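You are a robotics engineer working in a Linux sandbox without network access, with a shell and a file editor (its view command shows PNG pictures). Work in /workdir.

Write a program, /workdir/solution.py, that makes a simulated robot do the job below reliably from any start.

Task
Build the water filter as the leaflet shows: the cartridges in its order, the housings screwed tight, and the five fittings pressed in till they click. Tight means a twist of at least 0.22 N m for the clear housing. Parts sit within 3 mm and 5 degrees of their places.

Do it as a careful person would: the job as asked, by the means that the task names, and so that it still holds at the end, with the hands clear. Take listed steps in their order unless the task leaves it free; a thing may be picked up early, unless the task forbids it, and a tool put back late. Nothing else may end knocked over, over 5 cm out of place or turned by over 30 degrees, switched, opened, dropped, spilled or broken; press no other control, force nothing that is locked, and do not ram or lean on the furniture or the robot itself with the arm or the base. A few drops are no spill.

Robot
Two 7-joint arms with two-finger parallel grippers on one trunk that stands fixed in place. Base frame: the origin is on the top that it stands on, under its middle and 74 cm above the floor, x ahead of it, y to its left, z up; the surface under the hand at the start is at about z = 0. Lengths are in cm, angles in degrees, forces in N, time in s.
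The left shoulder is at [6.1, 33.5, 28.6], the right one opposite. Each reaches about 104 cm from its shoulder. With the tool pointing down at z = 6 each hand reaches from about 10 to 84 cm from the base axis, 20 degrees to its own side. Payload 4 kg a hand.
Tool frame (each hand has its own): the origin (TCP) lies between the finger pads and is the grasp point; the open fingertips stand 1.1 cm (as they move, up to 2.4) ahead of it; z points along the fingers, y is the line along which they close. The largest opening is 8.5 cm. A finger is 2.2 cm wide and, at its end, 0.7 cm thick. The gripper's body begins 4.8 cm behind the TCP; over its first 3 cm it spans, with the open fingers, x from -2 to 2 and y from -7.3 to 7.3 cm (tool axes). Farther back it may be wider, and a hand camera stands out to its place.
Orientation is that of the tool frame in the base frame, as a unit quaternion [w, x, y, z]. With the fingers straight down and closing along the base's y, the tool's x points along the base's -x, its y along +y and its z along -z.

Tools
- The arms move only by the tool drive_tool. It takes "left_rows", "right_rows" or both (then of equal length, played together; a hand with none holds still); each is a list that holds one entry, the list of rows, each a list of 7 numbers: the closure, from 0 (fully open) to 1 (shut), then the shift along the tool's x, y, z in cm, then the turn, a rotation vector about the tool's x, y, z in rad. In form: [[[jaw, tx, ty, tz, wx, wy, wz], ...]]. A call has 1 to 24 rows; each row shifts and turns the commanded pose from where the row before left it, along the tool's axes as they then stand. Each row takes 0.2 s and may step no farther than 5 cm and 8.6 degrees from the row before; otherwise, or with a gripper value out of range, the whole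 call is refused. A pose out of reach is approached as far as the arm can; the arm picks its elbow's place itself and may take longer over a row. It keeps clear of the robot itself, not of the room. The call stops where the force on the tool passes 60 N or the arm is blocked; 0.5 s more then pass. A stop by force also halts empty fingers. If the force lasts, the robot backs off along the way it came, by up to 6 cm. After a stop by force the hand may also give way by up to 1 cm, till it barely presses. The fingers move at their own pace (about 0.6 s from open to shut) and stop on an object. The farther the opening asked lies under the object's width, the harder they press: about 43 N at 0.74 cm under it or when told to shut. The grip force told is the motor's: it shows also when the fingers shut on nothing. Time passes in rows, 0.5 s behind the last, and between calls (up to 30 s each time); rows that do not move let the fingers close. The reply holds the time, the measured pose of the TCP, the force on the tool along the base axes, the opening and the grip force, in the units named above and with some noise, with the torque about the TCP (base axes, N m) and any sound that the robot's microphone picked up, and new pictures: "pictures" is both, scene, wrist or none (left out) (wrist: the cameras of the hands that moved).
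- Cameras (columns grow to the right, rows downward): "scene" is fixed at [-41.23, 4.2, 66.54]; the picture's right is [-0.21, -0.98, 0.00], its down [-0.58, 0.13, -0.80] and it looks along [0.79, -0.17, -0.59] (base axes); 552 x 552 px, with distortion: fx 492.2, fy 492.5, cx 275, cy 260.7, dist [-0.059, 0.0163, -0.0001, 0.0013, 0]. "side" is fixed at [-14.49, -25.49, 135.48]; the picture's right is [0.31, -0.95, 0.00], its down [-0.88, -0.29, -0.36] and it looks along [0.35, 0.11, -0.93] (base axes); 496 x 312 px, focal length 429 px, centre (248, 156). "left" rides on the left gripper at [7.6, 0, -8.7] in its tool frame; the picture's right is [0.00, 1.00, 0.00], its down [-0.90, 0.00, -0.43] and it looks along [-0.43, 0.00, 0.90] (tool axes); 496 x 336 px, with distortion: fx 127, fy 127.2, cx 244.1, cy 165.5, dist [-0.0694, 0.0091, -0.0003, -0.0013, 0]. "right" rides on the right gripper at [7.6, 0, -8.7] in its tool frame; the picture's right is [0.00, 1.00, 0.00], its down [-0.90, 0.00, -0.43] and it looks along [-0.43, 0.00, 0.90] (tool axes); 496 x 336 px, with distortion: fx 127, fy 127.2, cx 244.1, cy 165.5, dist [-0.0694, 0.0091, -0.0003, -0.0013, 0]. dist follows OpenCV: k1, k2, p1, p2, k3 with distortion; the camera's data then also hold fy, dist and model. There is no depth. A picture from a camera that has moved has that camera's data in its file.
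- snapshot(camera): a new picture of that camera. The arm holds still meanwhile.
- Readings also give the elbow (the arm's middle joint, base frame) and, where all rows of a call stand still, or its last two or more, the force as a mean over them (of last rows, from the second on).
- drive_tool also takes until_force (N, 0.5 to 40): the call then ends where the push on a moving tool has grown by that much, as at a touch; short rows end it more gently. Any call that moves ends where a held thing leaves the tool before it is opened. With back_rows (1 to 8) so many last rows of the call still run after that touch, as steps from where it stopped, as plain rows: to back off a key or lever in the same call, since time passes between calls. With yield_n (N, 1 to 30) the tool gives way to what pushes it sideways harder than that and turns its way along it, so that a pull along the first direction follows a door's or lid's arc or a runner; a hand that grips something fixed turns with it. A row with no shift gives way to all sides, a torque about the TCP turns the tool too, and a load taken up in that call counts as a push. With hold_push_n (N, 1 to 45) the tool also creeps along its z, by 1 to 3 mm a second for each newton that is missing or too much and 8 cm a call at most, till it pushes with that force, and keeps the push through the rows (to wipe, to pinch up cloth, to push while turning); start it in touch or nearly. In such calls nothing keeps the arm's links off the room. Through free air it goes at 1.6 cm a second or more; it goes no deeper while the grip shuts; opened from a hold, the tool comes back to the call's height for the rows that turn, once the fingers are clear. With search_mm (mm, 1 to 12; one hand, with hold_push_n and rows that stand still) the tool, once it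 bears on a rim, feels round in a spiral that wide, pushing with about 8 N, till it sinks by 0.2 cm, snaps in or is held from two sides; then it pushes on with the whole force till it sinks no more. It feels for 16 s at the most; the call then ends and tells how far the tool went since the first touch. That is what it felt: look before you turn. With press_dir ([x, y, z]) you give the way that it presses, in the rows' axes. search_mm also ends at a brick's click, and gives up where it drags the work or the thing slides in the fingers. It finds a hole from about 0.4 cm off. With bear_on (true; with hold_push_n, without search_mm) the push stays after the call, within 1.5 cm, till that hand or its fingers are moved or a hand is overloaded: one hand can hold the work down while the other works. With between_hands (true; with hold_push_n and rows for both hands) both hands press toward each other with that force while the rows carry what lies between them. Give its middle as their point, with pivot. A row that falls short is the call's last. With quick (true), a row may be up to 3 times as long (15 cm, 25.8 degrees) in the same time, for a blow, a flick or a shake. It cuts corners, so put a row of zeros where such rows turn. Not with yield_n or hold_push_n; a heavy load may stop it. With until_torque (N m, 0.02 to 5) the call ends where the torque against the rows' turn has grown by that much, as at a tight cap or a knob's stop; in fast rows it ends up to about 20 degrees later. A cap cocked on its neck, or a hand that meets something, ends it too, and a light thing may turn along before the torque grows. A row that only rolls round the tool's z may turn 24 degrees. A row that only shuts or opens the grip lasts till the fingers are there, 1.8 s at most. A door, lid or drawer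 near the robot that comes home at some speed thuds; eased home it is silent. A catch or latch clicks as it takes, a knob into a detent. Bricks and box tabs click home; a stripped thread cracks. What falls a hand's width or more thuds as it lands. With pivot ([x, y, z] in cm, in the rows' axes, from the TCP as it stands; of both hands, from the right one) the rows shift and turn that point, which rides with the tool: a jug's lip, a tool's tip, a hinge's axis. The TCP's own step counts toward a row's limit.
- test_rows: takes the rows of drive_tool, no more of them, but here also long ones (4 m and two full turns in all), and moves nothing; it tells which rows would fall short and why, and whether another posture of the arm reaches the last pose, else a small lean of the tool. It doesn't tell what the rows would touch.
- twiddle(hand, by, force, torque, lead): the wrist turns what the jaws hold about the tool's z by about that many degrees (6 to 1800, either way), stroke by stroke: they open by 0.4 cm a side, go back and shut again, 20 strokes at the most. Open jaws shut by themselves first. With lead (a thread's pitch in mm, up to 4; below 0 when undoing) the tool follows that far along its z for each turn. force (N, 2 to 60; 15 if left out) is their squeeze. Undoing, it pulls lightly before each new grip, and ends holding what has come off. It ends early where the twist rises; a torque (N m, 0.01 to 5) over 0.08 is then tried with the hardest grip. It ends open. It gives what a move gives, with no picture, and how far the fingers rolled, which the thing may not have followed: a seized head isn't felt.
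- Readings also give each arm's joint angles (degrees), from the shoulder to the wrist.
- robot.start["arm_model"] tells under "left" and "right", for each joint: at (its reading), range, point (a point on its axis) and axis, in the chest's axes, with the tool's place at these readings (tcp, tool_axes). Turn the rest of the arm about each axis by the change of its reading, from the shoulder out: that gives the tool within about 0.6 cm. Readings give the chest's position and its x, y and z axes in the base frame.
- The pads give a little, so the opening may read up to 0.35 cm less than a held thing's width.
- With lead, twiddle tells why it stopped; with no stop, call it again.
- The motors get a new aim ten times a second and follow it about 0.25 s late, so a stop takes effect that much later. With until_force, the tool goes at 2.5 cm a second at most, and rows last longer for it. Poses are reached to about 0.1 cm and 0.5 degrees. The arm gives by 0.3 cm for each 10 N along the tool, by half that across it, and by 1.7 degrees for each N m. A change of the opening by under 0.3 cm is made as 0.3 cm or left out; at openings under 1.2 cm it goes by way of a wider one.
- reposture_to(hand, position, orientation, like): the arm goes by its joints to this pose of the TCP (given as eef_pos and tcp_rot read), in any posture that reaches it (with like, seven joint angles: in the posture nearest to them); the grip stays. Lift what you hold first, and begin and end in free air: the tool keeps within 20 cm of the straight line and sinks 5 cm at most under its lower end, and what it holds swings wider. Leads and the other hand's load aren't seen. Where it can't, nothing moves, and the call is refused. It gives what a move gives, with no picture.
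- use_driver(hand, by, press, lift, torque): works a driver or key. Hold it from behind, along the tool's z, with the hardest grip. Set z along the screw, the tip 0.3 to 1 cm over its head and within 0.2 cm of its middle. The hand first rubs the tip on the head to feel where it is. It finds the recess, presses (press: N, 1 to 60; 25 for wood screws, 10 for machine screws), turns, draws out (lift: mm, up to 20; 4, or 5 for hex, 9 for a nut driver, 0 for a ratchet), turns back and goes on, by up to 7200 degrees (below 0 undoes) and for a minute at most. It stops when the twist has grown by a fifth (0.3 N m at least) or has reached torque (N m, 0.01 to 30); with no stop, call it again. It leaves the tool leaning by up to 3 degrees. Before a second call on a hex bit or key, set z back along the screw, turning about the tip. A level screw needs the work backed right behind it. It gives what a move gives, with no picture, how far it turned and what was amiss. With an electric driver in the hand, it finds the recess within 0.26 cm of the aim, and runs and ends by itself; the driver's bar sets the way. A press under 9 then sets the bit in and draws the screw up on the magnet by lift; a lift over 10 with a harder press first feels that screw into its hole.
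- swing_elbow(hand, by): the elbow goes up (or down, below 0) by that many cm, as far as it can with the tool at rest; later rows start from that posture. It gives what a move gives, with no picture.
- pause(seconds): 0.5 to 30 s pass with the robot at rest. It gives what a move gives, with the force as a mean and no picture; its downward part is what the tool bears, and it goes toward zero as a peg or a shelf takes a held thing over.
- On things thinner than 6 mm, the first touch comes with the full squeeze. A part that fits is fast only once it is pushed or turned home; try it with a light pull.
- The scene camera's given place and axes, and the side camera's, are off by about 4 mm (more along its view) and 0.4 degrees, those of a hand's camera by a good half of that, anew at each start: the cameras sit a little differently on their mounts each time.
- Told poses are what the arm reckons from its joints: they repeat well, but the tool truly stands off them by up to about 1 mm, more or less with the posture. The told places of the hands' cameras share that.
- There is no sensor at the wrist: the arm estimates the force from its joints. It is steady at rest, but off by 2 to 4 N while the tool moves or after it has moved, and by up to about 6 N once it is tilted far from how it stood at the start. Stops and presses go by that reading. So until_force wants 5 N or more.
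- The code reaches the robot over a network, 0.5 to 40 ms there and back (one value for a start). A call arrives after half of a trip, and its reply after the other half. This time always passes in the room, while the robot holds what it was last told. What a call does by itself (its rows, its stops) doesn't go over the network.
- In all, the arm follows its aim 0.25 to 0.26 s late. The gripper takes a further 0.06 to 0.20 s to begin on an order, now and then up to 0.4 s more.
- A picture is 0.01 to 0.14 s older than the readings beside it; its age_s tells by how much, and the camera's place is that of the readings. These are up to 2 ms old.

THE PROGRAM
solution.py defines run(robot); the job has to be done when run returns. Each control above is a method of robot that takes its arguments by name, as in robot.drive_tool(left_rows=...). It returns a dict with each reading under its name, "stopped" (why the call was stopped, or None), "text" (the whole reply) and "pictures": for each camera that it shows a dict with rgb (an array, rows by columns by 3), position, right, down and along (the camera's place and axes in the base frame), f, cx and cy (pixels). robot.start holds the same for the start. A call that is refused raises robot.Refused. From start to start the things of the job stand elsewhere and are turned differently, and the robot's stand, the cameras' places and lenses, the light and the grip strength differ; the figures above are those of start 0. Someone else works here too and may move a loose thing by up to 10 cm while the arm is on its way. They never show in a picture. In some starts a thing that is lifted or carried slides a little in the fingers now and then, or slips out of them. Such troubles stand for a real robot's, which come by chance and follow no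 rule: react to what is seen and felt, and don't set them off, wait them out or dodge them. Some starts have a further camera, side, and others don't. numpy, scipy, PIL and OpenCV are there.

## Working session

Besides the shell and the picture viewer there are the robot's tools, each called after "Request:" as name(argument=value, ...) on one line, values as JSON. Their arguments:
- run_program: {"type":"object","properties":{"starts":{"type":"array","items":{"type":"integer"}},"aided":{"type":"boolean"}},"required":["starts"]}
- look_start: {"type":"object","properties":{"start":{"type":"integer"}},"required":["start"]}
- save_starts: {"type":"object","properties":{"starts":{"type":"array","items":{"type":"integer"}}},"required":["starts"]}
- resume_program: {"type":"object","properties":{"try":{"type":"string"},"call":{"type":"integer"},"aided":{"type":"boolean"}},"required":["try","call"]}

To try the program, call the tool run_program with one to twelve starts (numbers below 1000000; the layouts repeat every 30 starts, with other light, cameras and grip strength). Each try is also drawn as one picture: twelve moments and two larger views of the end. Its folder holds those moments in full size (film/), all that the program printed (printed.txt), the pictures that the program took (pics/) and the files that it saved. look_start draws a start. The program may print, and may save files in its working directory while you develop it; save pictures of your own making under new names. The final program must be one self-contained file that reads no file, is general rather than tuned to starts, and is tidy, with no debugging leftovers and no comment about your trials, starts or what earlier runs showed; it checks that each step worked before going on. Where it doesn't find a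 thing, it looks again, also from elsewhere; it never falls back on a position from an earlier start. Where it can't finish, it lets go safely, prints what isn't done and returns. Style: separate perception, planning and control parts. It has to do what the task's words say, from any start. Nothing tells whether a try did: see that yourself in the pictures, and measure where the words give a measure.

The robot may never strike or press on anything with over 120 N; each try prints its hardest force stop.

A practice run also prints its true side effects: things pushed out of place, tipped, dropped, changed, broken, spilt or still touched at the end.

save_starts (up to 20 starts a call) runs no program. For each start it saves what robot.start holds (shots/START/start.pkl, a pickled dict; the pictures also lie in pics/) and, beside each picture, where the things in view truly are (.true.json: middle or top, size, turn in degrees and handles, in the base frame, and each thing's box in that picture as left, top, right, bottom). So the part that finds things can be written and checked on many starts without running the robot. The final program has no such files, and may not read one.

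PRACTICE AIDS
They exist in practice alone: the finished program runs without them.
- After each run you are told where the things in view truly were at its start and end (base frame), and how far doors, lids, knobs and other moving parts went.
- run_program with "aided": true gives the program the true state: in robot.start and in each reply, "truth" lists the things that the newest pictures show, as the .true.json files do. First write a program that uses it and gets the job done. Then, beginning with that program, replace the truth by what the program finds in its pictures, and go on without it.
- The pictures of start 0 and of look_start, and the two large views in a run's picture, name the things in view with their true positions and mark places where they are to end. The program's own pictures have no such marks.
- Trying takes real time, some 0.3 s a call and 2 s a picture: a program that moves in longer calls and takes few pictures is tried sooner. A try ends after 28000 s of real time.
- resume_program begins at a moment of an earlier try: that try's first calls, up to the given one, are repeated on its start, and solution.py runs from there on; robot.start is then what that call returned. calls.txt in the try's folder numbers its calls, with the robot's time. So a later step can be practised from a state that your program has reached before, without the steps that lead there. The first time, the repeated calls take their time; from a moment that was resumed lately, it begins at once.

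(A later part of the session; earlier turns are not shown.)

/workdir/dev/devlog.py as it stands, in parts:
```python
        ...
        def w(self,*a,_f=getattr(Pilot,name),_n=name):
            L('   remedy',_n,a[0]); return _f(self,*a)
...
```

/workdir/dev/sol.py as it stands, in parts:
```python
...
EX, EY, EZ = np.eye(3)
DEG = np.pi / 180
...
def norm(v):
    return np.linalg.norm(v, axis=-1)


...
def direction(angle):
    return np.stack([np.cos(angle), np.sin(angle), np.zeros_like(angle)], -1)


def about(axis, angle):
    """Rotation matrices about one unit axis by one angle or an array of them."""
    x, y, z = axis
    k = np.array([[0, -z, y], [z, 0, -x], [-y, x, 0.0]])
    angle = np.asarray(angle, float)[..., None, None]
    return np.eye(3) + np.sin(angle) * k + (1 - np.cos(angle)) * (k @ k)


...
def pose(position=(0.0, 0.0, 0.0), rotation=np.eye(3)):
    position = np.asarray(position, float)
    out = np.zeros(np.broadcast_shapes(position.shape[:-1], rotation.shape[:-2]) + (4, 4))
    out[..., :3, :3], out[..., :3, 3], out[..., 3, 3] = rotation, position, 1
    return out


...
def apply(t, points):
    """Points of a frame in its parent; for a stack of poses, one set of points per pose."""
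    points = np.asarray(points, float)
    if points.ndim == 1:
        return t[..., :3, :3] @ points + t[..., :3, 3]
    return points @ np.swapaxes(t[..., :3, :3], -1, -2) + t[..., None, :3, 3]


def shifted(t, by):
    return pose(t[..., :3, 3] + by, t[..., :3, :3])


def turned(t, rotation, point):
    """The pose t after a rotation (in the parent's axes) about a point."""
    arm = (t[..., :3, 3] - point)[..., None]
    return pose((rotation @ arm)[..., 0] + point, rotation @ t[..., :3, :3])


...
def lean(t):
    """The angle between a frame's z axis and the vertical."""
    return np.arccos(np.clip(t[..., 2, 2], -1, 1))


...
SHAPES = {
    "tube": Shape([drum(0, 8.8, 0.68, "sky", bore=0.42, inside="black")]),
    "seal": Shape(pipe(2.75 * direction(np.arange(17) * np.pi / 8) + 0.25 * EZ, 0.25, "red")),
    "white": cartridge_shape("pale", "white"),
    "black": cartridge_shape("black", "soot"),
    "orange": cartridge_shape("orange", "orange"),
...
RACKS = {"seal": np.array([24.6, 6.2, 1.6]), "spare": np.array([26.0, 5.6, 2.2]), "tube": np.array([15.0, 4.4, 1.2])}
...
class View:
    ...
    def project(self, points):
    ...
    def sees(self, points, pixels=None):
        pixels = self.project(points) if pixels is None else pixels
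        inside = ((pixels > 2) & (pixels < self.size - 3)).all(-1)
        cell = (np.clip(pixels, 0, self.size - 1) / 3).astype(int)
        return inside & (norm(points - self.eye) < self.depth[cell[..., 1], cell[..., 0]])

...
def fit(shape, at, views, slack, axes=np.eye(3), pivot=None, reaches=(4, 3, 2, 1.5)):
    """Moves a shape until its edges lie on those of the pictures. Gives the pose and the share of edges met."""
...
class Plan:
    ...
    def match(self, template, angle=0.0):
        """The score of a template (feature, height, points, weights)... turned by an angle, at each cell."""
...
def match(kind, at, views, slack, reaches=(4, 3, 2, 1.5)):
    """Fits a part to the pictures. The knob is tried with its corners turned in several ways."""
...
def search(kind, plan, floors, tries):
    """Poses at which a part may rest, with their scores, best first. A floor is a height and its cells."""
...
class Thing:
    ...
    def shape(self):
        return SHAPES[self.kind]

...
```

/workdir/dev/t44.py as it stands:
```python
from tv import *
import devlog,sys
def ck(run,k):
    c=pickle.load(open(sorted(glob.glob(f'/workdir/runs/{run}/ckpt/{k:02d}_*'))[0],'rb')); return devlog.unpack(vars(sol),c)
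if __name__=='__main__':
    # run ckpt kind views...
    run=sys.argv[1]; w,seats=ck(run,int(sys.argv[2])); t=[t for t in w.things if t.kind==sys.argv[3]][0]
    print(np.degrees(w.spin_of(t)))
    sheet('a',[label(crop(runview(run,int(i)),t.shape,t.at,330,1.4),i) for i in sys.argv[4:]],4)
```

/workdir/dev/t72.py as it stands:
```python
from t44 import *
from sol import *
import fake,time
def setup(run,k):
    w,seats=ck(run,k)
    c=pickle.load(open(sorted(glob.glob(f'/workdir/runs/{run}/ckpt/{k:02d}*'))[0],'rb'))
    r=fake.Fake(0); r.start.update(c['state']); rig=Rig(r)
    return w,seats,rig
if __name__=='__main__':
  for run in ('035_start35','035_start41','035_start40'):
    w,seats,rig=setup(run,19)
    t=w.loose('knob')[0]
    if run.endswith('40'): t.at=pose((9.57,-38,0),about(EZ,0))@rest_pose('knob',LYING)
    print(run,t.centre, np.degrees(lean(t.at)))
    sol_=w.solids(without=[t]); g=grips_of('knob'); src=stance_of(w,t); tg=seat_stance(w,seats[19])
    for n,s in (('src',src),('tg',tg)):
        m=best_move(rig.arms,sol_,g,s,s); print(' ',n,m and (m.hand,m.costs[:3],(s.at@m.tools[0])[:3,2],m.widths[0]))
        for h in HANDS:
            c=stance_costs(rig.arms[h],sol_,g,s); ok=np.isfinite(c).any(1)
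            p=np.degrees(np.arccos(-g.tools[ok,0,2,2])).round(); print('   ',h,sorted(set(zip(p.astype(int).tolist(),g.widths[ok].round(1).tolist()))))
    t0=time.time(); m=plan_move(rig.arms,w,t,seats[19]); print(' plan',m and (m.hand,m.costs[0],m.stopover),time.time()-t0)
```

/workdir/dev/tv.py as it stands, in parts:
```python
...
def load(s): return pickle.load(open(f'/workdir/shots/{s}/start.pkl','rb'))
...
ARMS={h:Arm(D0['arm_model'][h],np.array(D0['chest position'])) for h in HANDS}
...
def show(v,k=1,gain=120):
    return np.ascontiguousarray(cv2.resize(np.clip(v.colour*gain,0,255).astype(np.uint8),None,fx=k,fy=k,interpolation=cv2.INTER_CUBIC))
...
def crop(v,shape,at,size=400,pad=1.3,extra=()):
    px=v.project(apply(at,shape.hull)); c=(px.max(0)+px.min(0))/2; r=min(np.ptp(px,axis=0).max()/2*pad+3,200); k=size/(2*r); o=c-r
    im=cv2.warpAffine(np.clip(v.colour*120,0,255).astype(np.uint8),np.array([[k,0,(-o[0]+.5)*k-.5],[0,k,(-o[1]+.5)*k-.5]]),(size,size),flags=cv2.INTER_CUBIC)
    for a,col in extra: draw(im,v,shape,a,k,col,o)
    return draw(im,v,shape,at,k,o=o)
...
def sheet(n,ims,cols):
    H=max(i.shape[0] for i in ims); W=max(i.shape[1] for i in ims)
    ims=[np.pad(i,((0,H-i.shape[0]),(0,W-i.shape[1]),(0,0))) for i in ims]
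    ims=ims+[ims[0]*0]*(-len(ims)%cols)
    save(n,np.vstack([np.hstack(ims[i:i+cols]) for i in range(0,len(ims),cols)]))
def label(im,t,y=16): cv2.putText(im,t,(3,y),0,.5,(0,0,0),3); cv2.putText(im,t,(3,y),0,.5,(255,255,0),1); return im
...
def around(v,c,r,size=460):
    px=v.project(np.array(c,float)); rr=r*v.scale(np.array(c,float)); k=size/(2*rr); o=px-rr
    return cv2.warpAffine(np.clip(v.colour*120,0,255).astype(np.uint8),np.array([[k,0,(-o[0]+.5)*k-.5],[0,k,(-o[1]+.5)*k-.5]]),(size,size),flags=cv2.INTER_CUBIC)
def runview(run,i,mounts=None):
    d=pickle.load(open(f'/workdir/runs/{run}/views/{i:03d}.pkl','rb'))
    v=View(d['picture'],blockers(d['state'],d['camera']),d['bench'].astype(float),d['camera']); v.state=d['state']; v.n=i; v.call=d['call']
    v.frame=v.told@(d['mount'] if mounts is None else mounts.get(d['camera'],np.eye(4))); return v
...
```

```bash
cd /workdir/dev; ./lg 035_start30 620 637 x | cut -c1-150; echo; ./lg 035_start40 764 782 x | cut -c1-150; cat > t74.py <<'E'
from t72 import *
import cv2
ims=[]
for a in sys.argv[1:]:
    run,i=a.split(':')
    raw=pickle.load(open(f'/workdir/runs/{run}/views/{int(i):03d}.pkl','rb')); ims.append(label(raw['picture']['rgb'].copy(),a))
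sheet('a',ims,3)
E
python3 t74.py 035_start30:112 035_start30:113 035_start30:114 035_start40:158 035_start40:159 035_start40:160
```

```text
#620 r n12 t899 p[50.85,-40.45,8.57] F[-2.4,-2.3,0.3] w7.84
#621 view 112 right
leaning 0.47 lean 90
locate housing score 0.48 newest 0.48 lean 90 at [55.13 -36.96 2.8 ] moved [0. 0.01 0. ]
take housing right cost 6.0 pitch 45 width 5.66 open 7.9 via [26.82 -26.38 -0. ]
#622 r n1 t900 p[50.98,-40.27,8.33] F[-1.1,-1.2,-0.1] w7.84
#623 r n11 {uf8.0} t903 p[53.81,-38.03,4.61] F[-0.7,-3.0,0.0] w7.84
#624 r n6 {uf8.0} t905 p[54.66,-37.4,3.64] F[-1.0,-0.4,0.6] w7.84
#625 r n1 t906 p[54.66,-37.42,3.75] F[-2.8,-2.4,1.0] w5.74
grasp width 5.74 of 5.66 error [0.07 0.06 0. ] force [-2.8 -2.4 1. ] grip 44.6
#626 r n4 t908 p[54.57,-37.38,8.21] F[-0.6,-2.3,-0.2] w5.74
remedy raise_elbow right
#627 swing r n0 {'by': 8.139287751192036} t912 p[54.63,-37.31,8.25] F[-2.0,-0.9,-2.8] w5.74
#628 r n23 t918 p[27.62,-26.79,10.68] F[-1.2,-1.8,-2.6] w5.74
#629 view 113 right
in hand 0.23 free 0.23 change [-0. -0. -0.] pitch -0.0 width 5.74
#630 r n1 t919 p[27.76,-26.82,9.15] F[-1.3,-1.2,-1.3] w5.74
#631 r n5 {uf7.0} t920 p[27.76,-26.83,6.75] F[-1.4,-1.5,-0.4] w5.74
#632 r n5 {uf7.0} t922 p[27.76,-26.82,6.13] F[-0.6,-0.4,0.4] w5.74 !r5 touch; the commanded pose now lies on the row's line,as far along as the tool g
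#633 r n1 t923 p[27.76,-26.82,6.13] F[-0.4,-0.4,-0.2] w7.29
#634 r n5 t924 p[32.18,-28.81,10.97] F[-1.4,-2.1,-0.8] w7.29
#635 r n7 t927 p[49.45,-53.87,22.12] F[-2.2,-1.2,-3.2] w7.29
#636 l n13 t930 p[24.21,-19.21,11.21] F[1.7,3.3,0.4] w5.62
#637 view 114 left
locate housing score 0.37 newest 0.37 lean 90 at [25.23 -27.32 2.8 ] moved [-1.66 -0.89 -2.71]

#764 view 158 right
leaning 0.45 lean 90
locate housing score 0.45 newest 0.46 lean 90 at [41.91 -49.4 2.8 ] moved [-0.01 -0.01 0. ]
take housing right cost 6.5 pitch 60 width 5.66 open 7.9 via [38.46 -19.94 -0. ]
#765 r n1 t1352 p[40.73,-45.63,9.63] F[2.8,-0.5,0.8] w7.92
#766 r n11 {uf8.0} t1355 p[41.49,-48.16,4.82] F[1.2,-0.6,2.3] w7.92
#767 r n5 {uf8.0} t1357 p[41.71,-48.67,4.02] F[0.7,-0.1,2.2] w7.92
#768 r n1 t1358 p[41.67,-48.64,4.0] F[0.9,-0.4,2.2] w5.64
grasp width 5.64 of 5.66 error [-0. -0.01 -0.11] force [0.9 -0.4 2.2] grip 51.6
#769 r n4 t1360 p[41.68,-48.65,8.52] F[2.1,-0.8,-2.4] w5.64
remedy raise_elbow right
#770 swing r n0 {'by': 3.369263738880875} t1363 p[41.69,-48.68,8.5] F[1.6,-1.1,1.0] w5.64
#771 r n10 t1366 p[39.57,-27.59,21.44] F[2.3,-1.2,0.1] w5.64
#772 r n5 t1369 p[38.66,-23.04,14.32] F[0.2,-0.3,1.0] w5.64
#773 r n2 t1370 p[39.52,-20.64,10.9] F[0.2,-2.0,0.7] w5.64
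#774 view 159 right
in hand 0.14 free 0.27 change [-0.08 0. -0.15] pitch 0.1 width 5.64
#775 r n1 t1370 p[39.31,-20.57,9.14] F[0.5,-0.6,2.6] w5.64
#776 r n5 {uf7.0} t1372 p[39.32,-20.64,8.22] F[0.6,-0.9,4.1] w5.64 !r4 touch; the commanded pose now lies on the row's line,as far along as the tool g
#777 r n1 t1373 p[39.32,-20.64,8.22] F[0.8,-0.4,3.2] w7.24
#778 r n5 t1374 p[44.05,-24.13,11.7] F[0.3,0.2,0.8] w7.24
#779 l n11 t1377 p[33.79,-12.14,8.54] F[0.6,-0.6,-1.3] w5.6
#780 view 160 left
locate housing score 0.01 newest 0.01 lean 90 at [37.13 -22.34 2.8 ] moved [-1.3 -2.36 -2.72]
#781 l n9 t1380 p[29.27,-18.14,8.37] F[1.1,-0.9,-0.7] w5.6
#782 view 161 left
leaning 0.01 lean 5
locate housing score 0.00 newest 0.00 lean 0 at [38.07 -19.97 5.52] moved [-0.36 0.01 0. ]
```

View /workdir/v/a.png

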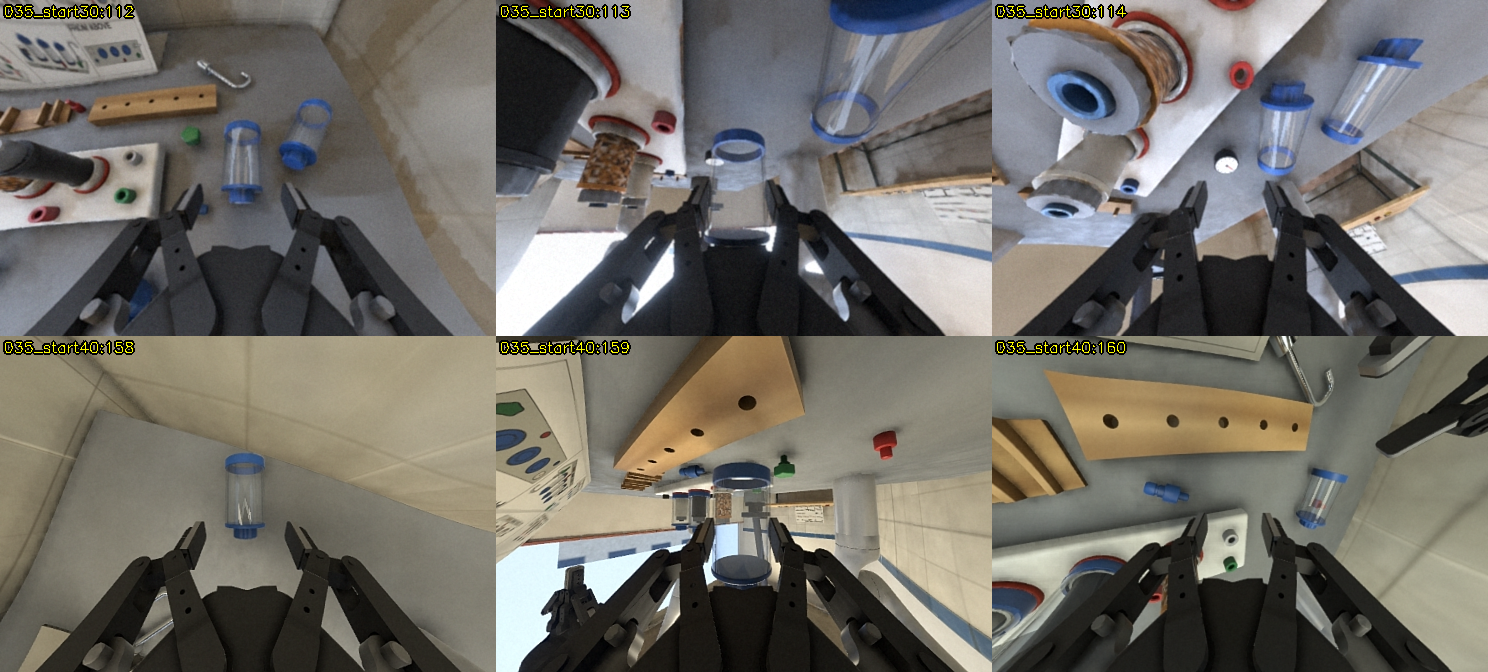

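```bash
cd /workdir/dev; cat > t76.py <<'E'
import re,glob,sys
import numpy as np
for d in sorted(glob.glob(f'/workdir/runs/{sys.argv[1]}_start*')):
    L=open(d+'/log.txt').read().splitlines(); n=0
    for i,l in enumerate(L):
        m=re.match(r'\s+#(\d+)',l)
        if m: n=int(m[1])
        m=re.search(r'take (\w+) (\w+) cost ([\d.]+) pitch (\d+) width ([\d.]+) open [\d.]+ via \[(.*)\]',l)
        if not m: continue
        rest=L[i+1:i+90]; j=next((k for k,x in enumerate(rest) if 'locate '+m[1] in x),None)
        if j is None: continue
        seg=rest[:j]; ups=[x for x in seg if "until_force': 7" in x]
        st=[(re.search(r'n(\d+)',x)[1]+('!'+re.search(r'stopped in row (\d+)',x)[1] if 'stopped in row' in x else ''), re.search(r'p\[[^\]]*?([-\d.]+)\]',x)[1]) for x in ups]
        mv=re.search(r'score ([\d.]+).*lean (\d+).*moved \[(.*)\]',rest[j]); v=np.array(mv[3].split(),float)
        ih=[re.search(r'in hand (.*) width',x)[1] for x in seg if 'in hand' in x]
        bad=np.linalg.norm(v)>1 or float(mv[1])<0.15
        if bad or len(sys.argv)>2: print('BAD' if bad else 'ok ',d[-7:],n,m[1],m[2][0],'p',m[4],st,'sc',mv[1],'lean',mv[2],v,ih[-1:] if bad else '', 'PRINT' if any('PRINT' in x for x in seg) else '')
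E
python3 t76.py 035; python3 t76.py 029; python3 t76.py 035 all | awk '{print $1,$4}' | sort | uniq -c
```

```text
BAD start30 621 housing r p 45 [('5', '6.75'), ('5!5', '6.13')] sc 0.37 lean 90 [-1.66 -0.89 -2.71] ['0.23 free 0.23 change [-0. -0. -0.] pitch -0.0'] 
BAD start40 764 housing r p 60 [('5!4', '8.22')] sc 0.01 lean 90 [-1.3  -2.36 -2.72] ['0.14 free 0.27 change [-0.08  0.   -0.15] pitch 0.1'] 
      2 BAD housing
     10 ok connector
      1 ok gauge
     40 ok housing
     13 ok plug
      5 ok tap
```

```bash
cd /workdir/dev; python3 t76.py 029 all | awk '{print $1,$4}' | sort | uniq -c; cat > t77.py <<'E'
from t44 import *
from sol import *
ims=[]
for run,i,c in (('035_start40',159,(38.66,-20.0,4.7)),('035_start30',113,(26.7,-26.35,4.5))):
    v=runview(run,i); sh=SHAPES['housing']; at=pose(c)
    print(fit(sh,at,[v],np.zeros(6),reaches=(1.5,))[1])
    x=v.frame[:3,0] if hasattr(v,'frame') else None
    best=[]
    raw=pickle.load(open(f'/workdir/runs/{run}/views/{i:03d}.pkl','rb')); y=np.array(raw['picture']['right'])
    for dz in (-2,-1,0,1,2):
      for a in (-30,-20,-10,0,10,20,30):
        g=turned(shifted(at,dz*EZ),about(y,a*DEG),np.array(c)+6*EZ)
        f,s=fit(sh,g,[v],[0.5,0.5,0.5,0.1,0.1,0],reaches=(7,4,2.5,1.5)); best.append((s,f))
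    best.sort(key=lambda b:-b[0])
    for s,f in best[:4]: print(round(s,2),f[:3,3],apply(f,(0,0,6)),np.degrees(lean(f)).round(1))
    ims.append(crop(v,sh,at,600,1.3,[(best[0][1],(255,0,0))]))
sheet('a',ims,2)
E
python3 t77.py
```

```text
      9 ok connector
     39 ok housing
     11 ok knob
     13 ok plug
      2 ok tap
0.2179597752797747
0.3 [ 38.57 -19.99   4.76] [ 38.64 -19.94  10.76] 0.9
0.3 [ 38.6  -20.01   4.76] [ 38.66 -19.95  10.76] 0.9
0.29 [ 38.57 -20.     4.75] [ 38.64 -19.94  10.75] 0.8
0.26 [ 38.05 -19.52   4.64] [ 38.16 -19.49  10.64] 1.0
0.18291606647342953
0.36 [ 26.69 -26.51   4.63] [ 26.7  -26.45  10.62] 0.6
0.36 [ 26.72 -26.52   4.63] [ 26.7  -26.45  10.63] 0.7
0.36 [ 26.72 -26.52   4.64] [ 26.69 -26.45  10.64] 0.7
0.36 [ 26.68 -26.5    4.62] [ 26.71 -26.45  10.62] 0.6
```

View /workdir/v/a.png

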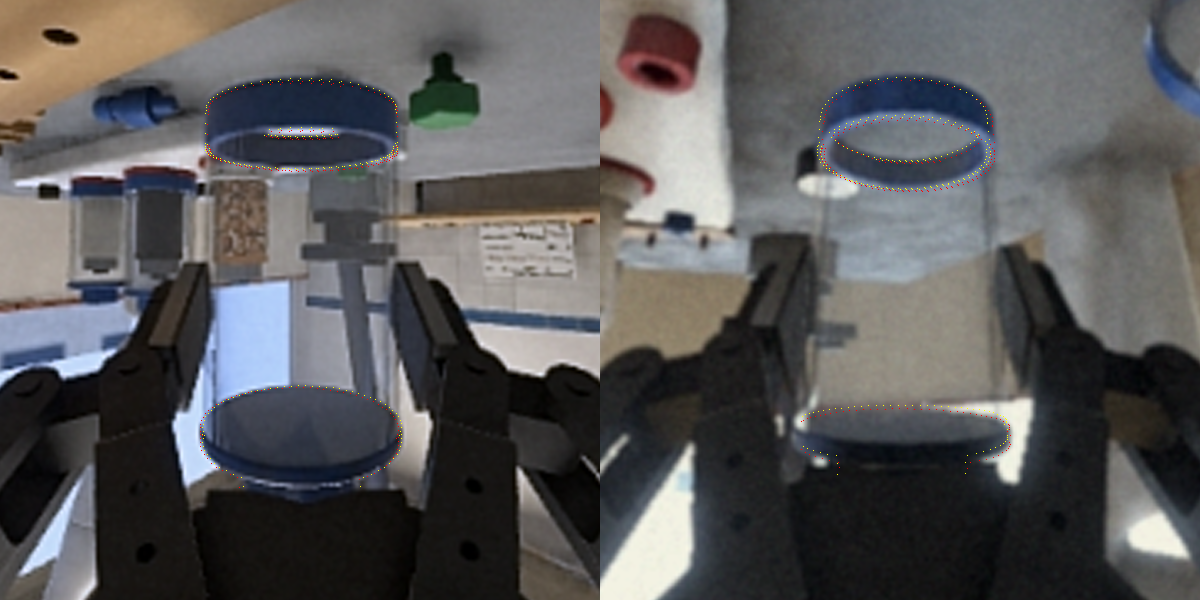

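```bash
cd /workdir/dev; for s in 30 32 37 38; do n=$(awk '/^ *#[0-9]/{n=substr($1,2)} /PRINT.*slid off/{print n; exit}' ../runs/035_start$s/log.txt); echo "== $s $n"; ./lg 035_start$s $((n-8)) $((n+1)) x | cut -c1-200; grep -m1 "#$n " ../runs/035_start$s/log.txt | cut -c150-500; done
```

```text
== 30 1031
#1023 r n1 t1727 p[44.83,-22.51,8.9] F[-2.3,0.0,0.3] w2.44
#1024 r n1 {uf7.0} t1728 p[44.94,-22.6,8.46] F[-3.6,-0.8,-0.6] w2.44
#1025 r n2 {uf7.0} t1729 p[44.88,-22.57,7.9] F[-5.4,0.5,-0.6] w2.44
lined up [-0.03 -0.01 4.58] lean 0.4
#1026 r n8 {uf7.0} t1731 p[44.95,-22.55,7.23] F[-3.8,-0.7,0.6] w2.44 !r8 touch; the commanded pose now lies on the row's line,as far along as the tool got
entered True [0.04 -0. 3.91] force [-3.8 -0.7 0.6]
#1027 r n3 {'hold_push_n': 10,'search_mm': 4,'press_dir': [0.7257576394014493,-0.002128251133633796,0.6879471777669763]} t1748 p[45.0,-22.53,7.15] F[-7.5,2.1,7.0] w2.44 the right tool went s
#1028 r n3 {uf7.0} t1749 p[45.01,-22.56,7.14] F[-5.8,1.0,0.9] w2.44 !r3 touch; the commanded pose now lies on the row's line,as far along as the tool got
entered True [0.06 -0.02 3.84] force [-5.8 1. 0.9]
#1029 r n3 {'hold_push_n': 10,'search_mm': 4,'press_dir': [0.733382007301095,0.0038305745861879625,0.6798059708956342]} t1766 p[45.0,-22.67,7.16] F[-3.7,-0.8,7.5] w2.44 the right tool went s
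#1030 r n3 {uf7.0} t1768 p[44.96,-22.72,7.16] F[-5.0,-1.6,2.1] w2.44 !r3 touch; the commanded pose now lies on the row's line,as far along as the tool got
entered True [0.05 -0.17 3.84] force [-5. -1.6 2.1]
#1031 r n3 {'hold_push_n': 10,'search_mm': 4,'press_dir': [0.7252560358635288,-0.0004421914689060058,0.6884791114552601]} t1774 p[44.61,-23.06,5.9] F[-4.9,2.0,-0.3] w2.44 the right tool went
PRINT the tap: it has slid off its seat
#1032 r n1 t1774 p[44.57,-23.06,10.45] F[-4.7,-0.6,-1.4] w2.44
-23.06, 5.9] F[-4.9, 2.0, -0.3] M0.49 w2.44 q[39, 64, 28, 71, -3, 91, 31] the right tool went since the first touch: [-0.3, -0.3, -1.23] | stopped in row 3 (right hand): it sank and bears again, or is held from two sides; the commanded pose is now the measured one STOP stopped in row 3 (right hand): it sank and bears again, or is held from two sides
== 32 996
#988 l n5 t1635 p[27.36,1.37,10.24] F[-1.3,-0.1,-1.9] w2.48
#989 view 159 left
in hand 0.20 free 0.20 change [0. 0. 0.] pitch -0.0 width 2.48
mouth support 0.68 off axis [-0.04 0.09] singles [-0.14 -0.08]0.74 [0.01 0.01]0.94 [0.04 -0.01]0.89
#990 l n1 t1636 p[27.48,1.4,9.46] F[-0.9,-0.9,-1.5] w2.48
#991 l n1 {uf7.0} t1637 p[27.39,1.27,9.12] F[-1.2,-0.7,-2.0] w2.48
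#992 l n2 {uf7.0} t1638 p[27.47,1.32,8.47] F[-2.0,-1.0,-0.6] w2.48
lined up [0.01 0. 4.52] lean 0.3
#993 l n8 {uf7.0} t1640 p[27.52,1.31,8.01] F[-1.3,-0.1,0.1] w2.48 !r7 touch; the commanded pose now lies on the row's line,as far along as the tool got
entered True [0.06 -0.01 4.06] force [-1.3 -0.1 0.1]
#994 l n3 {'hold_push_n': 10,'search_mm': 4,'press_dir': [0.7649456453854787,0.00459458622243673,0.6440784497118642]} t1657 p[27.39,1.27,7.98] F[2.1,-1.4,9.3] w2.44 the left tool went since 
#995 l n5 {uf7.0} t1658 p[27.25,1.33,8.0] F[-1.5,-0.1,1.0] w2.44 !r5 touch; the commanded pose now lies on the row's line,as far along as the tool got
entered True [-0.18 -0.01 4.04] force [-1.5 -0.1 1. ]
#996 l n3 {'hold_push_n': 10,'search_mm': 4,'press_dir': [0.7608851734447967,0.00013999580012599624,0.6488865334039978]} t1665 p[26.72,1.32,6.89] F[-0.8,0.0,1.2] w2.44 the left tool went sin
PRINT the tap: it has slid off its seat
#997 l n1 t1665 p[26.7,1.35,11.45] F[-2.2,-1.6,0.1] w2.44
.32, 6.89] F[-0.8, 0.0, 1.2] M-0.06 w2.44 q[43, 58, 14, 85, -35, 88, -13] the left tool went since the first touch: [-0.54, 0.0, -1.1] | stopped in row 3 (left hand): it sank and bears again, or is held from two sides; the commanded pose is now the measured one STOP stopped in row 3 (left hand): it sank and bears again, or is held from two sides; th
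== 37 956
#948 l n12 t1583 p[30.12,45.87,7.35] F[1.6,0.8,2.7] w2.16
#949 view 153 left
in hand 0.43 free 0.43 change [-0. -0. 0.] pitch 0.0 width 2.16
#950 l n16 t1587 p[25.45,39.67,9.43] F[2.6,-0.9,1.3] w2.16
#951 view 154 left
in hand 0.18 free 0.40 change [-0.03 0. -0.87] pitch -6.9 width 2.16
mouth support 0.56 off axis [-0.05 -0.03] singles [0.06 -0.05]0.61 [0.03 0.01]0.63 [-0.12 -0.02]0.62
#952 l n1 t1588 p[25.36,38.97,8.4] F[3.0,0.4,1.1] w2.16
#953 l n2 {uf7.0} t1589 p[25.44,39.04,7.92] F[0.6,1.8,1.8] w2.16
#954 l n2 {uf7.0} t1590 p[25.28,38.98,7.41] F[0.4,0.3,2.7] w2.16
lined up [-0.07 -0.03 4.62] lean 0.3
#955 l n8 {uf7.0} t1591 p[25.29,38.97,7.22] F[0.2,0.2,3.8] w2.16 !r4 touch; the commanded pose now lies on the row's line,as far along as the tool got
entered True [-0.07 -0.05 4.43] force [0.2 0.2 3.8]
#956 l n3 {'hold_push_n': 10,'search_mm': 4,'press_dir': [-0.9172444319216178,-3.79681447265634e-05,0.39832480548819515]} t1604 p[25.45,38.41,6.0] F[1.5,1.0,3.8] w2.16 the left tool went sin
PRINT the connector: it has slid off its seat
#957 l n1 t1605 p[25.36,38.36,10.5] F[1.4,-0.9,1.3] w2.16
remedy raise_elbow left
38.41, 6.0] F[1.5, 1.0, 3.8] M-0.09 w2.16 q[-31, 70, 43, 116, -47, 96, -151] the left tool went since the first touch: [0.13, -0.59, -1.23] | stopped in row 3 (left hand): it sank and bears again, or is held from two sides; the commanded pose is now the measured one STOP stopped in row 3 (left hand): it sank and bears again, or is held from two side
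== 38 900
#892 view 150 left
in hand 0.29 free 0.47 change [0.02 -0. 0.41] pitch -2.7 width 1.48
#893 l n14 t1496 p[26.26,-1.33,15.89] F[1.8,-1.0,2.5] w1.48
#894 l n3 t1498 p[26.4,-1.14,11.67] F[4.4,-1.4,3.1] w1.48
#895 view 151 left
in hand 0.63 free 0.63 change [-0. 0. -0.] pitch -0.0 width 1.48
mouth support 0.58 off axis [-0.01 -0.01] singles [-0.02 -0.02]0.71 [0.02 0.01]0.70 [0.07 0.09]0.42
#896 l n1 t1499 p[26.39,-1.06,11.13] F[3.6,-2.3,5.3] w1.48
#897 l n2 {uf7.0} t1500 p[26.39,-1.13,10.52] F[1.8,-0.8,2.6] w1.48
#898 l n1 {uf7.0} t1501 p[26.39,-1.12,10.1] F[1.1,-1.6,3.5] w1.48
lined up [-0.01 0. 4.62] lean 0.2
#899 l n9 {uf7.0} t1503 p[26.43,-1.15,9.66] F[2.7,-0.1,4.2] w1.48 !r8 touch; the commanded pose now lies on the row's line,as far along as the tool got
entered True [0.04 -0.02 4.18] force [2.7 -0.1 4.2]
#900 l n3 {'hold_push_n': 10,'search_mm': 4,'press_dir': [0.8425052371595847,0.0015279006864553912,0.5386859854109484]} t1512 p[25.97,-1.36,8.5] F[1.4,-2.7,3.2] w1.48 the left tool went sinc
PRINT the connector: it has slid off its seat
#901 l n1 t1513 p[25.93,-1.33,13.0] F[2.9,-1.8,-1.1] w1.48
remedy raise_elbow left
.36, 8.5] F[1.4, -2.7, 3.2] M-0.57 w1.48 q[49, 60, 36, 101, -64, 97, -6] the left tool went since the first touch: [-0.46, -0.19, -1.14] | stopped in row 3 (left hand): it sank and bears again, or is held from two sides; the commanded pose is now the measured one STOP stopped in row 3 (left hand): it sank and bears again, or is held from two sides; 
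```

```bash
cd /workdir/dev; for s in 31 32 33; do for n in $(awk '/^ *#[0-9]/{n=substr($1,2)} /PRINT.*fingers met/{print n}' ../runs/035_start$s/log.txt); do echo "== $s $n"; ./lg 035_start$s $((n-5)) $((n)) x | cut -c1-150; done; done
```

```text
== 31 906
#901 r n4 t1577 p[70.01,-24.76,7.26] F[-2.1,1.0,0.3] w1.63
#902 view 155 right
leaning 0.52 lean 92
locate tap score 0.57 newest 0.55 lean 92 at [69.98 -21.41 0.99] moved [-0.02 0.02 0.01]
take tap right cost 22.7 pitch 105 width 0.7 open 1.6 via [61.99 -33.89 1.25]
#903 r n1 t1580 p[69.86,-24.79,6.94] F[-0.6,1.6,0.4] w1.63
#904 r n6 {uf8.0} t1581 p[70.29,-24.22,4.14] F[-0.3,0.4,0.1] w1.63
#905 r n5 {uf8.0} t1583 p[70.36,-24.15,3.9] F[-0.7,-0.2,-0.9] w1.63 !r4 touch; the commanded pose now lies on the row's line,as far along as the tool 
#906 r n1 t1584 p[69.93,-24.83,7.29] F[-0.2,0.0,-0.1] w1.63
PRINT the tap: the fingers met something
== 32 912
#907 r n1 t1502 p[31.75,3.58,7.89] F[0.3,-1.7,-0.5] w4.4
#908 view 145 right
leaning 0.62 lean 93
locate connector score 0.61 newest 0.47 lean 90 at [31.45 5.81 1.08] moved [0.04 0. -0. ]
take connector right cost 10.1 pitch 105 width 2.16 open 4.4 via [45.11 -23.19 1.38]
#909 r n1 t1503 p[31.81,3.62,7.6] F[1.2,-1.0,1.3] w4.4
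#910 r n8 {uf8.0} t1505 p[31.65,4.6,4.06] F[0.5,-1.3,0.3] w4.4
#911 r n5 {uf8.0} t1507 p[31.66,4.74,3.67] F[0.2,-0.5,1.5] w4.4 !r5 touch; the commanded pose now lies on the row's line,as far along as the tool got
#912 r n1 t1508 p[31.76,3.59,7.85] F[-1.4,-0.3,-1.1] w4.4
PRINT the connector: the fingers met something
== 33 875
#870 l n11 t1471 p[37.32,-2.08,7.48] F[1.3,0.7,0.4] w3.59
#871 view 151 left
leaning 0.51 lean 87
locate connector score 0.55 newest 0.45 lean 90 at [37.44 -0.45 1.08] moved [-0.05 0. 0. ]
take connector left cost 10.0 pitch 90 width 1.4 open 3.6 via [11.82 -5.16 1.38]
#872 l n1 t1473 p[37.25,-2.15,7.18] F[-1.5,0.4,-0.1] w3.59
#873 l n7 {uf8.0} t1475 p[37.23,-2.2,4.0] F[-1.7,0.1,-0.8] w3.59
#874 l n5 {uf8.0} t1476 p[37.27,-2.1,3.78] F[-0.9,-1.2,-1.1] w3.59 !r4 touch; the commanded pose now lies on the row's line,as far along as the tool g
#875 l n1 t1477 p[37.23,-2.06,7.51] F[0.1,0.1,-2.1] w3.59
PRINT the connector: the fingers met something
== 33 885
#880 r n7 t1492 p[37.05,-1.96,7.67] F[1.0,1.1,-0.2] w3.57
#881 view 153 right
leaning 0.69 lean 91
locate connector score 0.73 newest 0.69 lean 90 at [37.29 -0.3 1.08] moved [0.05 -0.01 0. ]
take connector right cost 10.1 pitch 90 width 1.4 open 3.6 via [46.84 -41.7 1.38]
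#882 r n1 t1493 p[37.04,-2.05,7.25] F[1.5,1.5,-0.5] w3.57
#883 r n7 {uf8.0} t1494 p[37.1,-1.96,4.09] F[1.7,-1.2,1.5] w3.57
#884 r n6 {uf8.0} t1496 p[37.11,-1.97,3.69] F[0.2,-0.4,1.9] w3.57 !r5 touch; the commanded pose now lies on the row's line,as far along as the tool go
#885 r n1 t1497 p[37.03,-1.91,7.71] F[-0.3,0.5,-0.7] w3.57
PRINT the connector: the fingers met something
== 33 895
#890 l n11 t1513 p[37.02,-3.98,7.59] F[0.5,0.7,-0.1] w3.59
#891 view 155 left
leaning 0.54 lean 78
locate connector score 0.47 newest 0.29 lean 90 at [37.45 -0.58 1.08] moved [-0.04 -0.04 0. ]
take connector left cost 17.9 pitch 75 width 1.4 open 3.6 via [11.82 -5.16 1.38]
#892 l n1 t1514 p[37.1,-4.11,7.25] F[-0.5,0.8,0.4] w3.59
#893 l n7 {uf8.0} t1516 p[37.25,-3.17,4.19] F[-0.2,1.0,0.2] w3.59
#894 l n5 {uf8.0} t1518 p[37.24,-3.09,3.88] F[0.6,0.2,2.3] w3.59 !r4 touch; the commanded pose now lies on the row's line,as far along as the tool got
#895 l n1 t1519 p[37.01,-4.0,7.5] F[0.6,-1.1,0.1] w3.59
PRINT the connector: the fingers met something
```

```bash
cd /workdir/dev; cat > t78.py <<'E'
from t44 import *
from sol import *
ims=[]
for run,i,k in (('035_start31',155,18),('035_start32',145,17),('035_start33',151,17),('035_start33',153,17)):
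    v=runview(run,i); w,seats=ck(run,k); im=show(v,2)
    for name,at in w.racks.items():
        s=RACKS[name]
        for z in (s[2],):
            p=apply(at,np.array([[a*s[0]/2,b*s[1]/2,z] for a,b in ((-1,-1),(1,-1),(1,1),(-1,1),(-1,-1))]))
            p=np.concatenate([np.linspace(a,b,40) for a,b in zip(p[:-1],p[1:])]); p=p[v.sees(p)]
            for q in v.project(p)*2: cv2.circle(im,(int(q[0]),int(q[1])),1,(255,255,0),-1)
    ims.append(label(np.ascontiguousarray(im[60:560,150:850]),run[-2:]+':'+str(i)))
sheet('a',ims,2)
E
python3 t78.py
```

```text
(no output)
```

View /workdir/v/a.png

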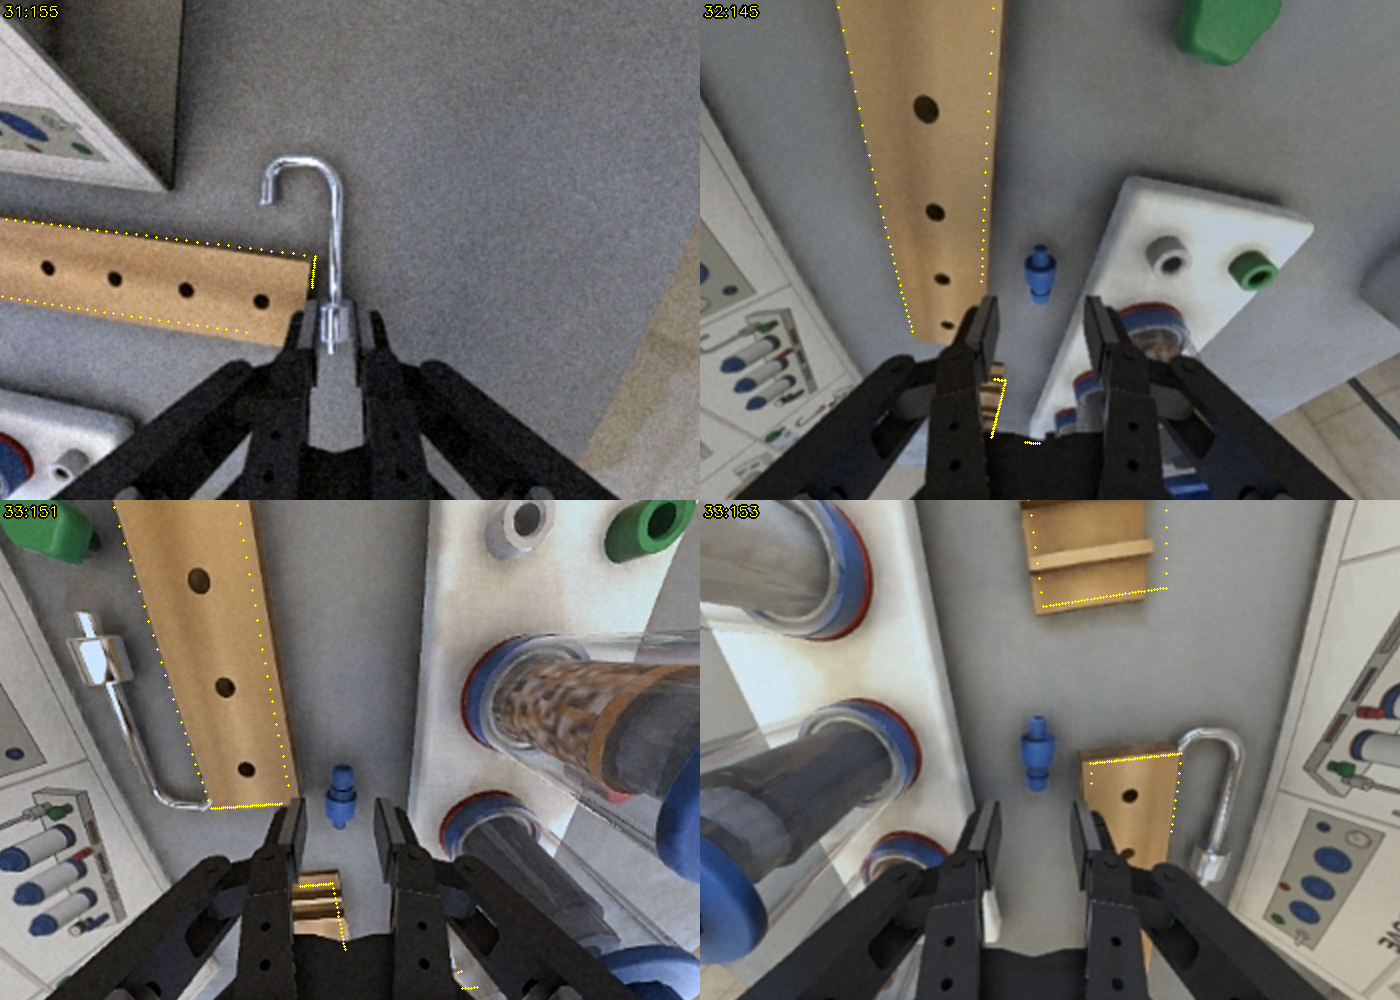

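```bash
cd /workdir/dev; cat > t79.py <<'E'
from t44 import *
from sol import *
ims=[]
c=ARMS['right'].points[0,:2]; print(c, ARMS['right'].column)
for run,i in (('035_start40',159),('035_start40',240),('035_start40',243),('035_start40',246)):
    v=runview(run,i); im=around(v,(*c,5),12,650)
    px=v.project(np.array([[*c,5.0]]))[0]
    raw=show(v,4)
    for r,col in ((4.2,(255,255,0)),(5.2,(255,0,0))):
        for z in (0,5,10,15):
            p=np.r_[c,z]+r*direction(np.arange(60)*6*DEG); p=p[(p-v.eye)@v.frame[:3,2]>1]
            for q in v.project(p)*4+1.5: cv2.circle(raw,(int(q[0]),int(q[1])),1,col,-1)
    x,y=(px*4).astype(int); x=min(max(x,330),raw.shape[1]-330); y=min(max(y,330),raw.shape[0]-330)
    ims.append(np.ascontiguousarray(raw[y-330:y+330,x-330:x+330]))
sheet('a',ims,2)
E
python3 t79.py
```

```text
[  6. -33.] [[  6.  -33.    1.    5.2]
 [  6.  -33.    4.5   5.2]
 [  6.  -33.    8.    5.2]
 [  6.  -33.   11.5   5.2]
 [  6.  -33.   15.    5.2]
 [  6.  -33.   18.5   5.2]
 [  6.  -33.   22.    5.2]
 [  6.  -33.   25.5   5.2]
 [  6.  -33.   29.    5.2]]
```

View /workdir/v/a.png

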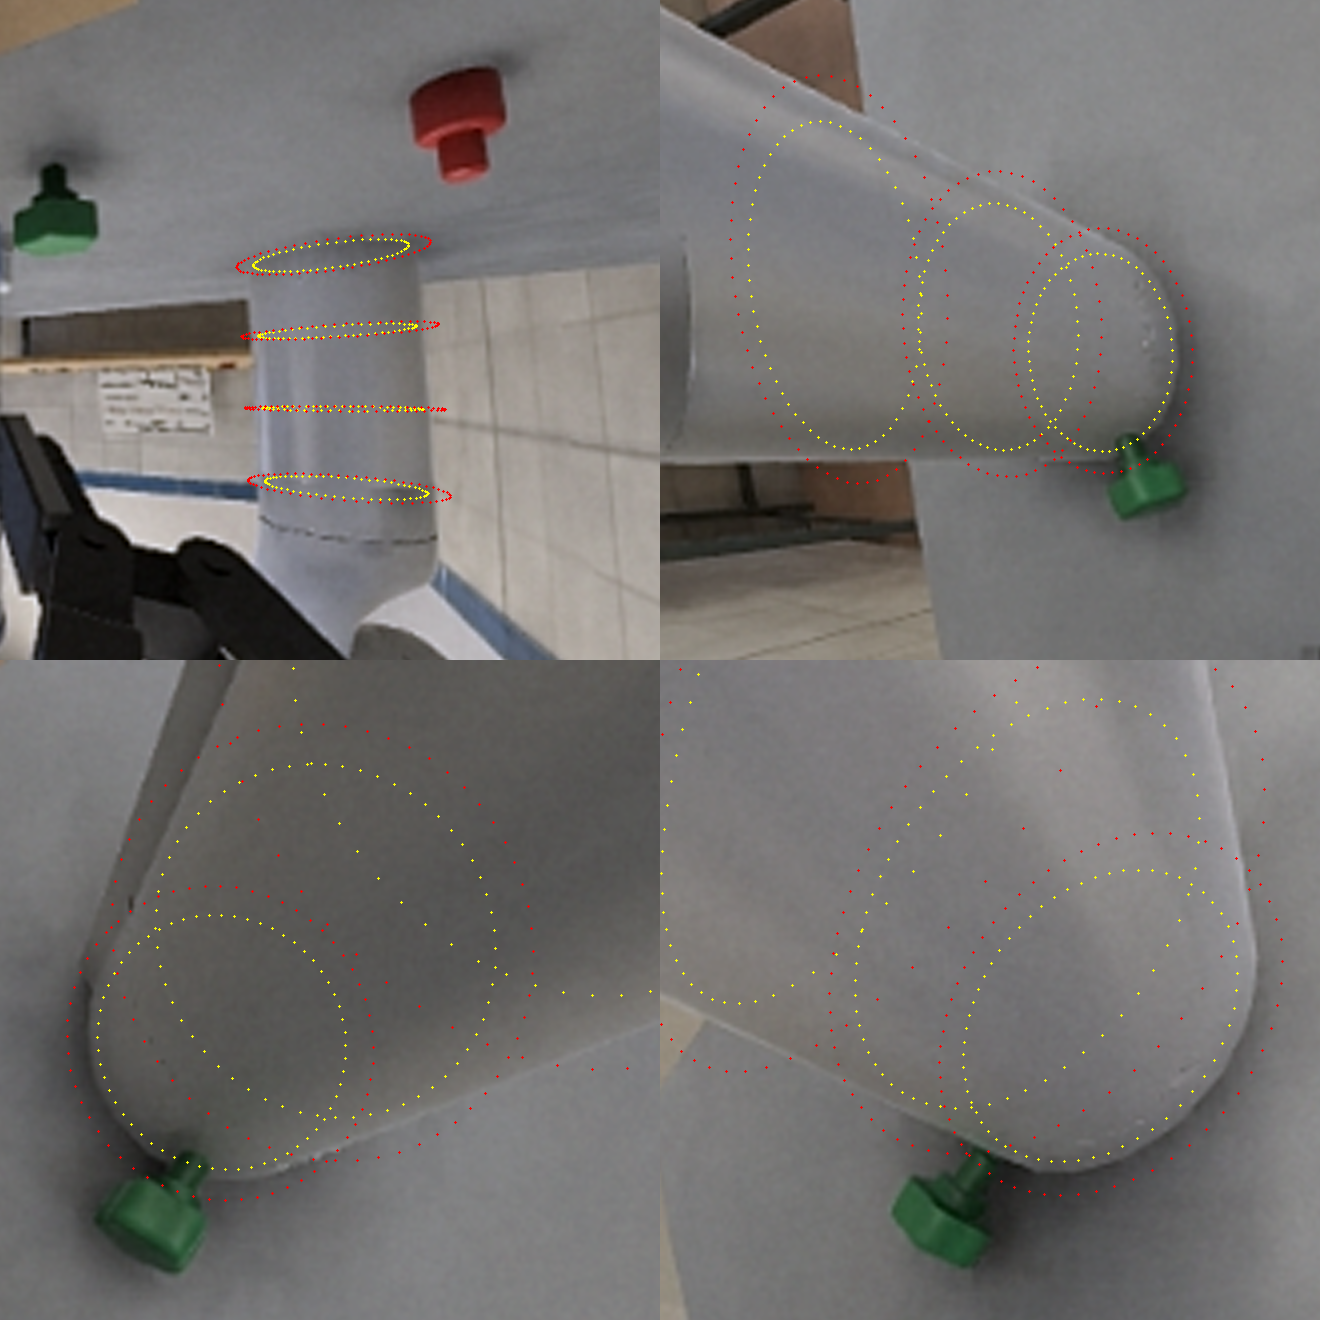

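```bash
cd /workdir/dev; n=$(awk '/^ *#[0-9]/{n=substr($1,2)} END{print n}' ../runs/035_start41/log.txt); grep -n SEAT ../runs/035_start41/log.txt | tail -2; ./lg 035_start41 $((n-14)) $n q | cut -c1-170; ls ../runs/035_start41 ../runs/035_start41/film; grep -n "STOP" ../runs/035_start41/log.txt | tail -3 | cut -c1-250
```

```text
1567:SEAT 18 the tap call 943 t 1579 cpu 96
1692:SEAT 19 the knob call 1017 t 1703 cpu 118
#1036 view 179 left
#1037 l n8 t1760 p[37.47,6.09,9.17] F[-0.3,1.9,1.1] w1.23 q[53,46,26,88,-19,73,9]
#1038 view 180 left
leaning 0.25 lean 174
locate knob score 0.23 newest 0.18 lean 177 at [36.41 -0.37 1.89] moved [0.1 -0.09 -0.08]
PRINT the knob: no grip is free
#1039 l n15 t1769 p[37.49,7.22,7.64] F[-0.1,1.6,0.9] w1.23 q[35,32,-6,112,6,36,106]
#1040 view 181 left
#1041 l n10 t1772 p[39.24,-8.1,8.03] F[5.5,-8.9,7.1] w1.23 q[61,46,-2,87,28,54,98]
#1042 view 182 left
leaning 0.41 lean 168
locate knob score 0.37 newest 0.40 lean 179 at [36.34 -0.3 1.9 ] moved [-0.07 0.08 0.01]
PRINT the knob: no grip is free
#1043 l n8 t1782 p[44.07,-1.07,7.41] F[-0.9,-0.7,2.8] w1.23 q[55,52,8,74,10,70,67]
#1044 view 183 left
#1045 l n8 t1784 p[39.22,6.83,7.68] F[1.9,2.0,-0.2] w1.23 q[49,34,15,110,-13,38,34]
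#1046 view 184 left
leaning 0.41 lean 173
locate knob score 0.44 newest 0.41 lean 179 at [36.32 -0.34 1.9 ] moved [-0.02 -0.04 -0. ]
PRINT the knob: no grip is free
#1047 l n11 t1793 p[37.35,7.32,7.66] F[1.2,0.2,2.5] w1.23 q[32,32,-10,113,10,35,102]
#1048 view 185 left
#1049 l n10 t1796 p[39.25,-8.05,8.05] F[3.7,-7.5,7.8] w1.23 q[58,46,-7,87,31,55,95]
#1050 view 186 left
leaning 0.39 lean 168
locate knob score 0.39 newest 0.37 lean 179 at [36.3 -0.3 1.9] moved [-0.02 0.04 0. ]
PRINT the knob: no grip is free
PRINT GAVE UP the knob
PRINT Not done: the knob.
../runs/035_start41:
calls.txt
ckpt
film
film.png
log.txt
paths.pkl
pics
printed.txt
solution.py
views

../runs/035_start41/film:
00_0s.png
01_49s.png
02_105s.png
03_164s.png
04_258s.png
05_353s.png
06_543s.png
07_745s.png
08_964s.png
09_1256s.png
10_1470s.png
11_1796s.png
1551:  #935 drive l n8 {'until_force': 7.0} t1573 p[26.5, 27.97, 10.57] F[-1.0, 1.8, 2.1] M0.09 w0.0 q[1, 24, 7, 130, -19, 49, -14] stopped in row 8 (left hand): the force on the tool changed by as much as was asked; the commanded pose now lies on th
1594:  #961 drive l n5 {'until_force': 7.0} t1621 p[35.49, 59.12, 3.07] F[-1.1, 0.5, 1.5] M0.02 w0.88 q[-22, 35, 20, 128, -36, 9, -97] stopped in row 5 (left hand): the force on the tool changed by as much as was asked; the commanded pose now lies on
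1671:  #1006 drive l n7 {'until_force': 7.0} t1694 p[29.03, -3.78, 9.36] F[-0.1, 1.3, 4.4] M0.04 w1.23 q[26, 50, -23, 88, -11, 66, 132] stopped in row 7 (left hand): the force on the tool changed by as much as was asked; the commanded pose now lies o
```

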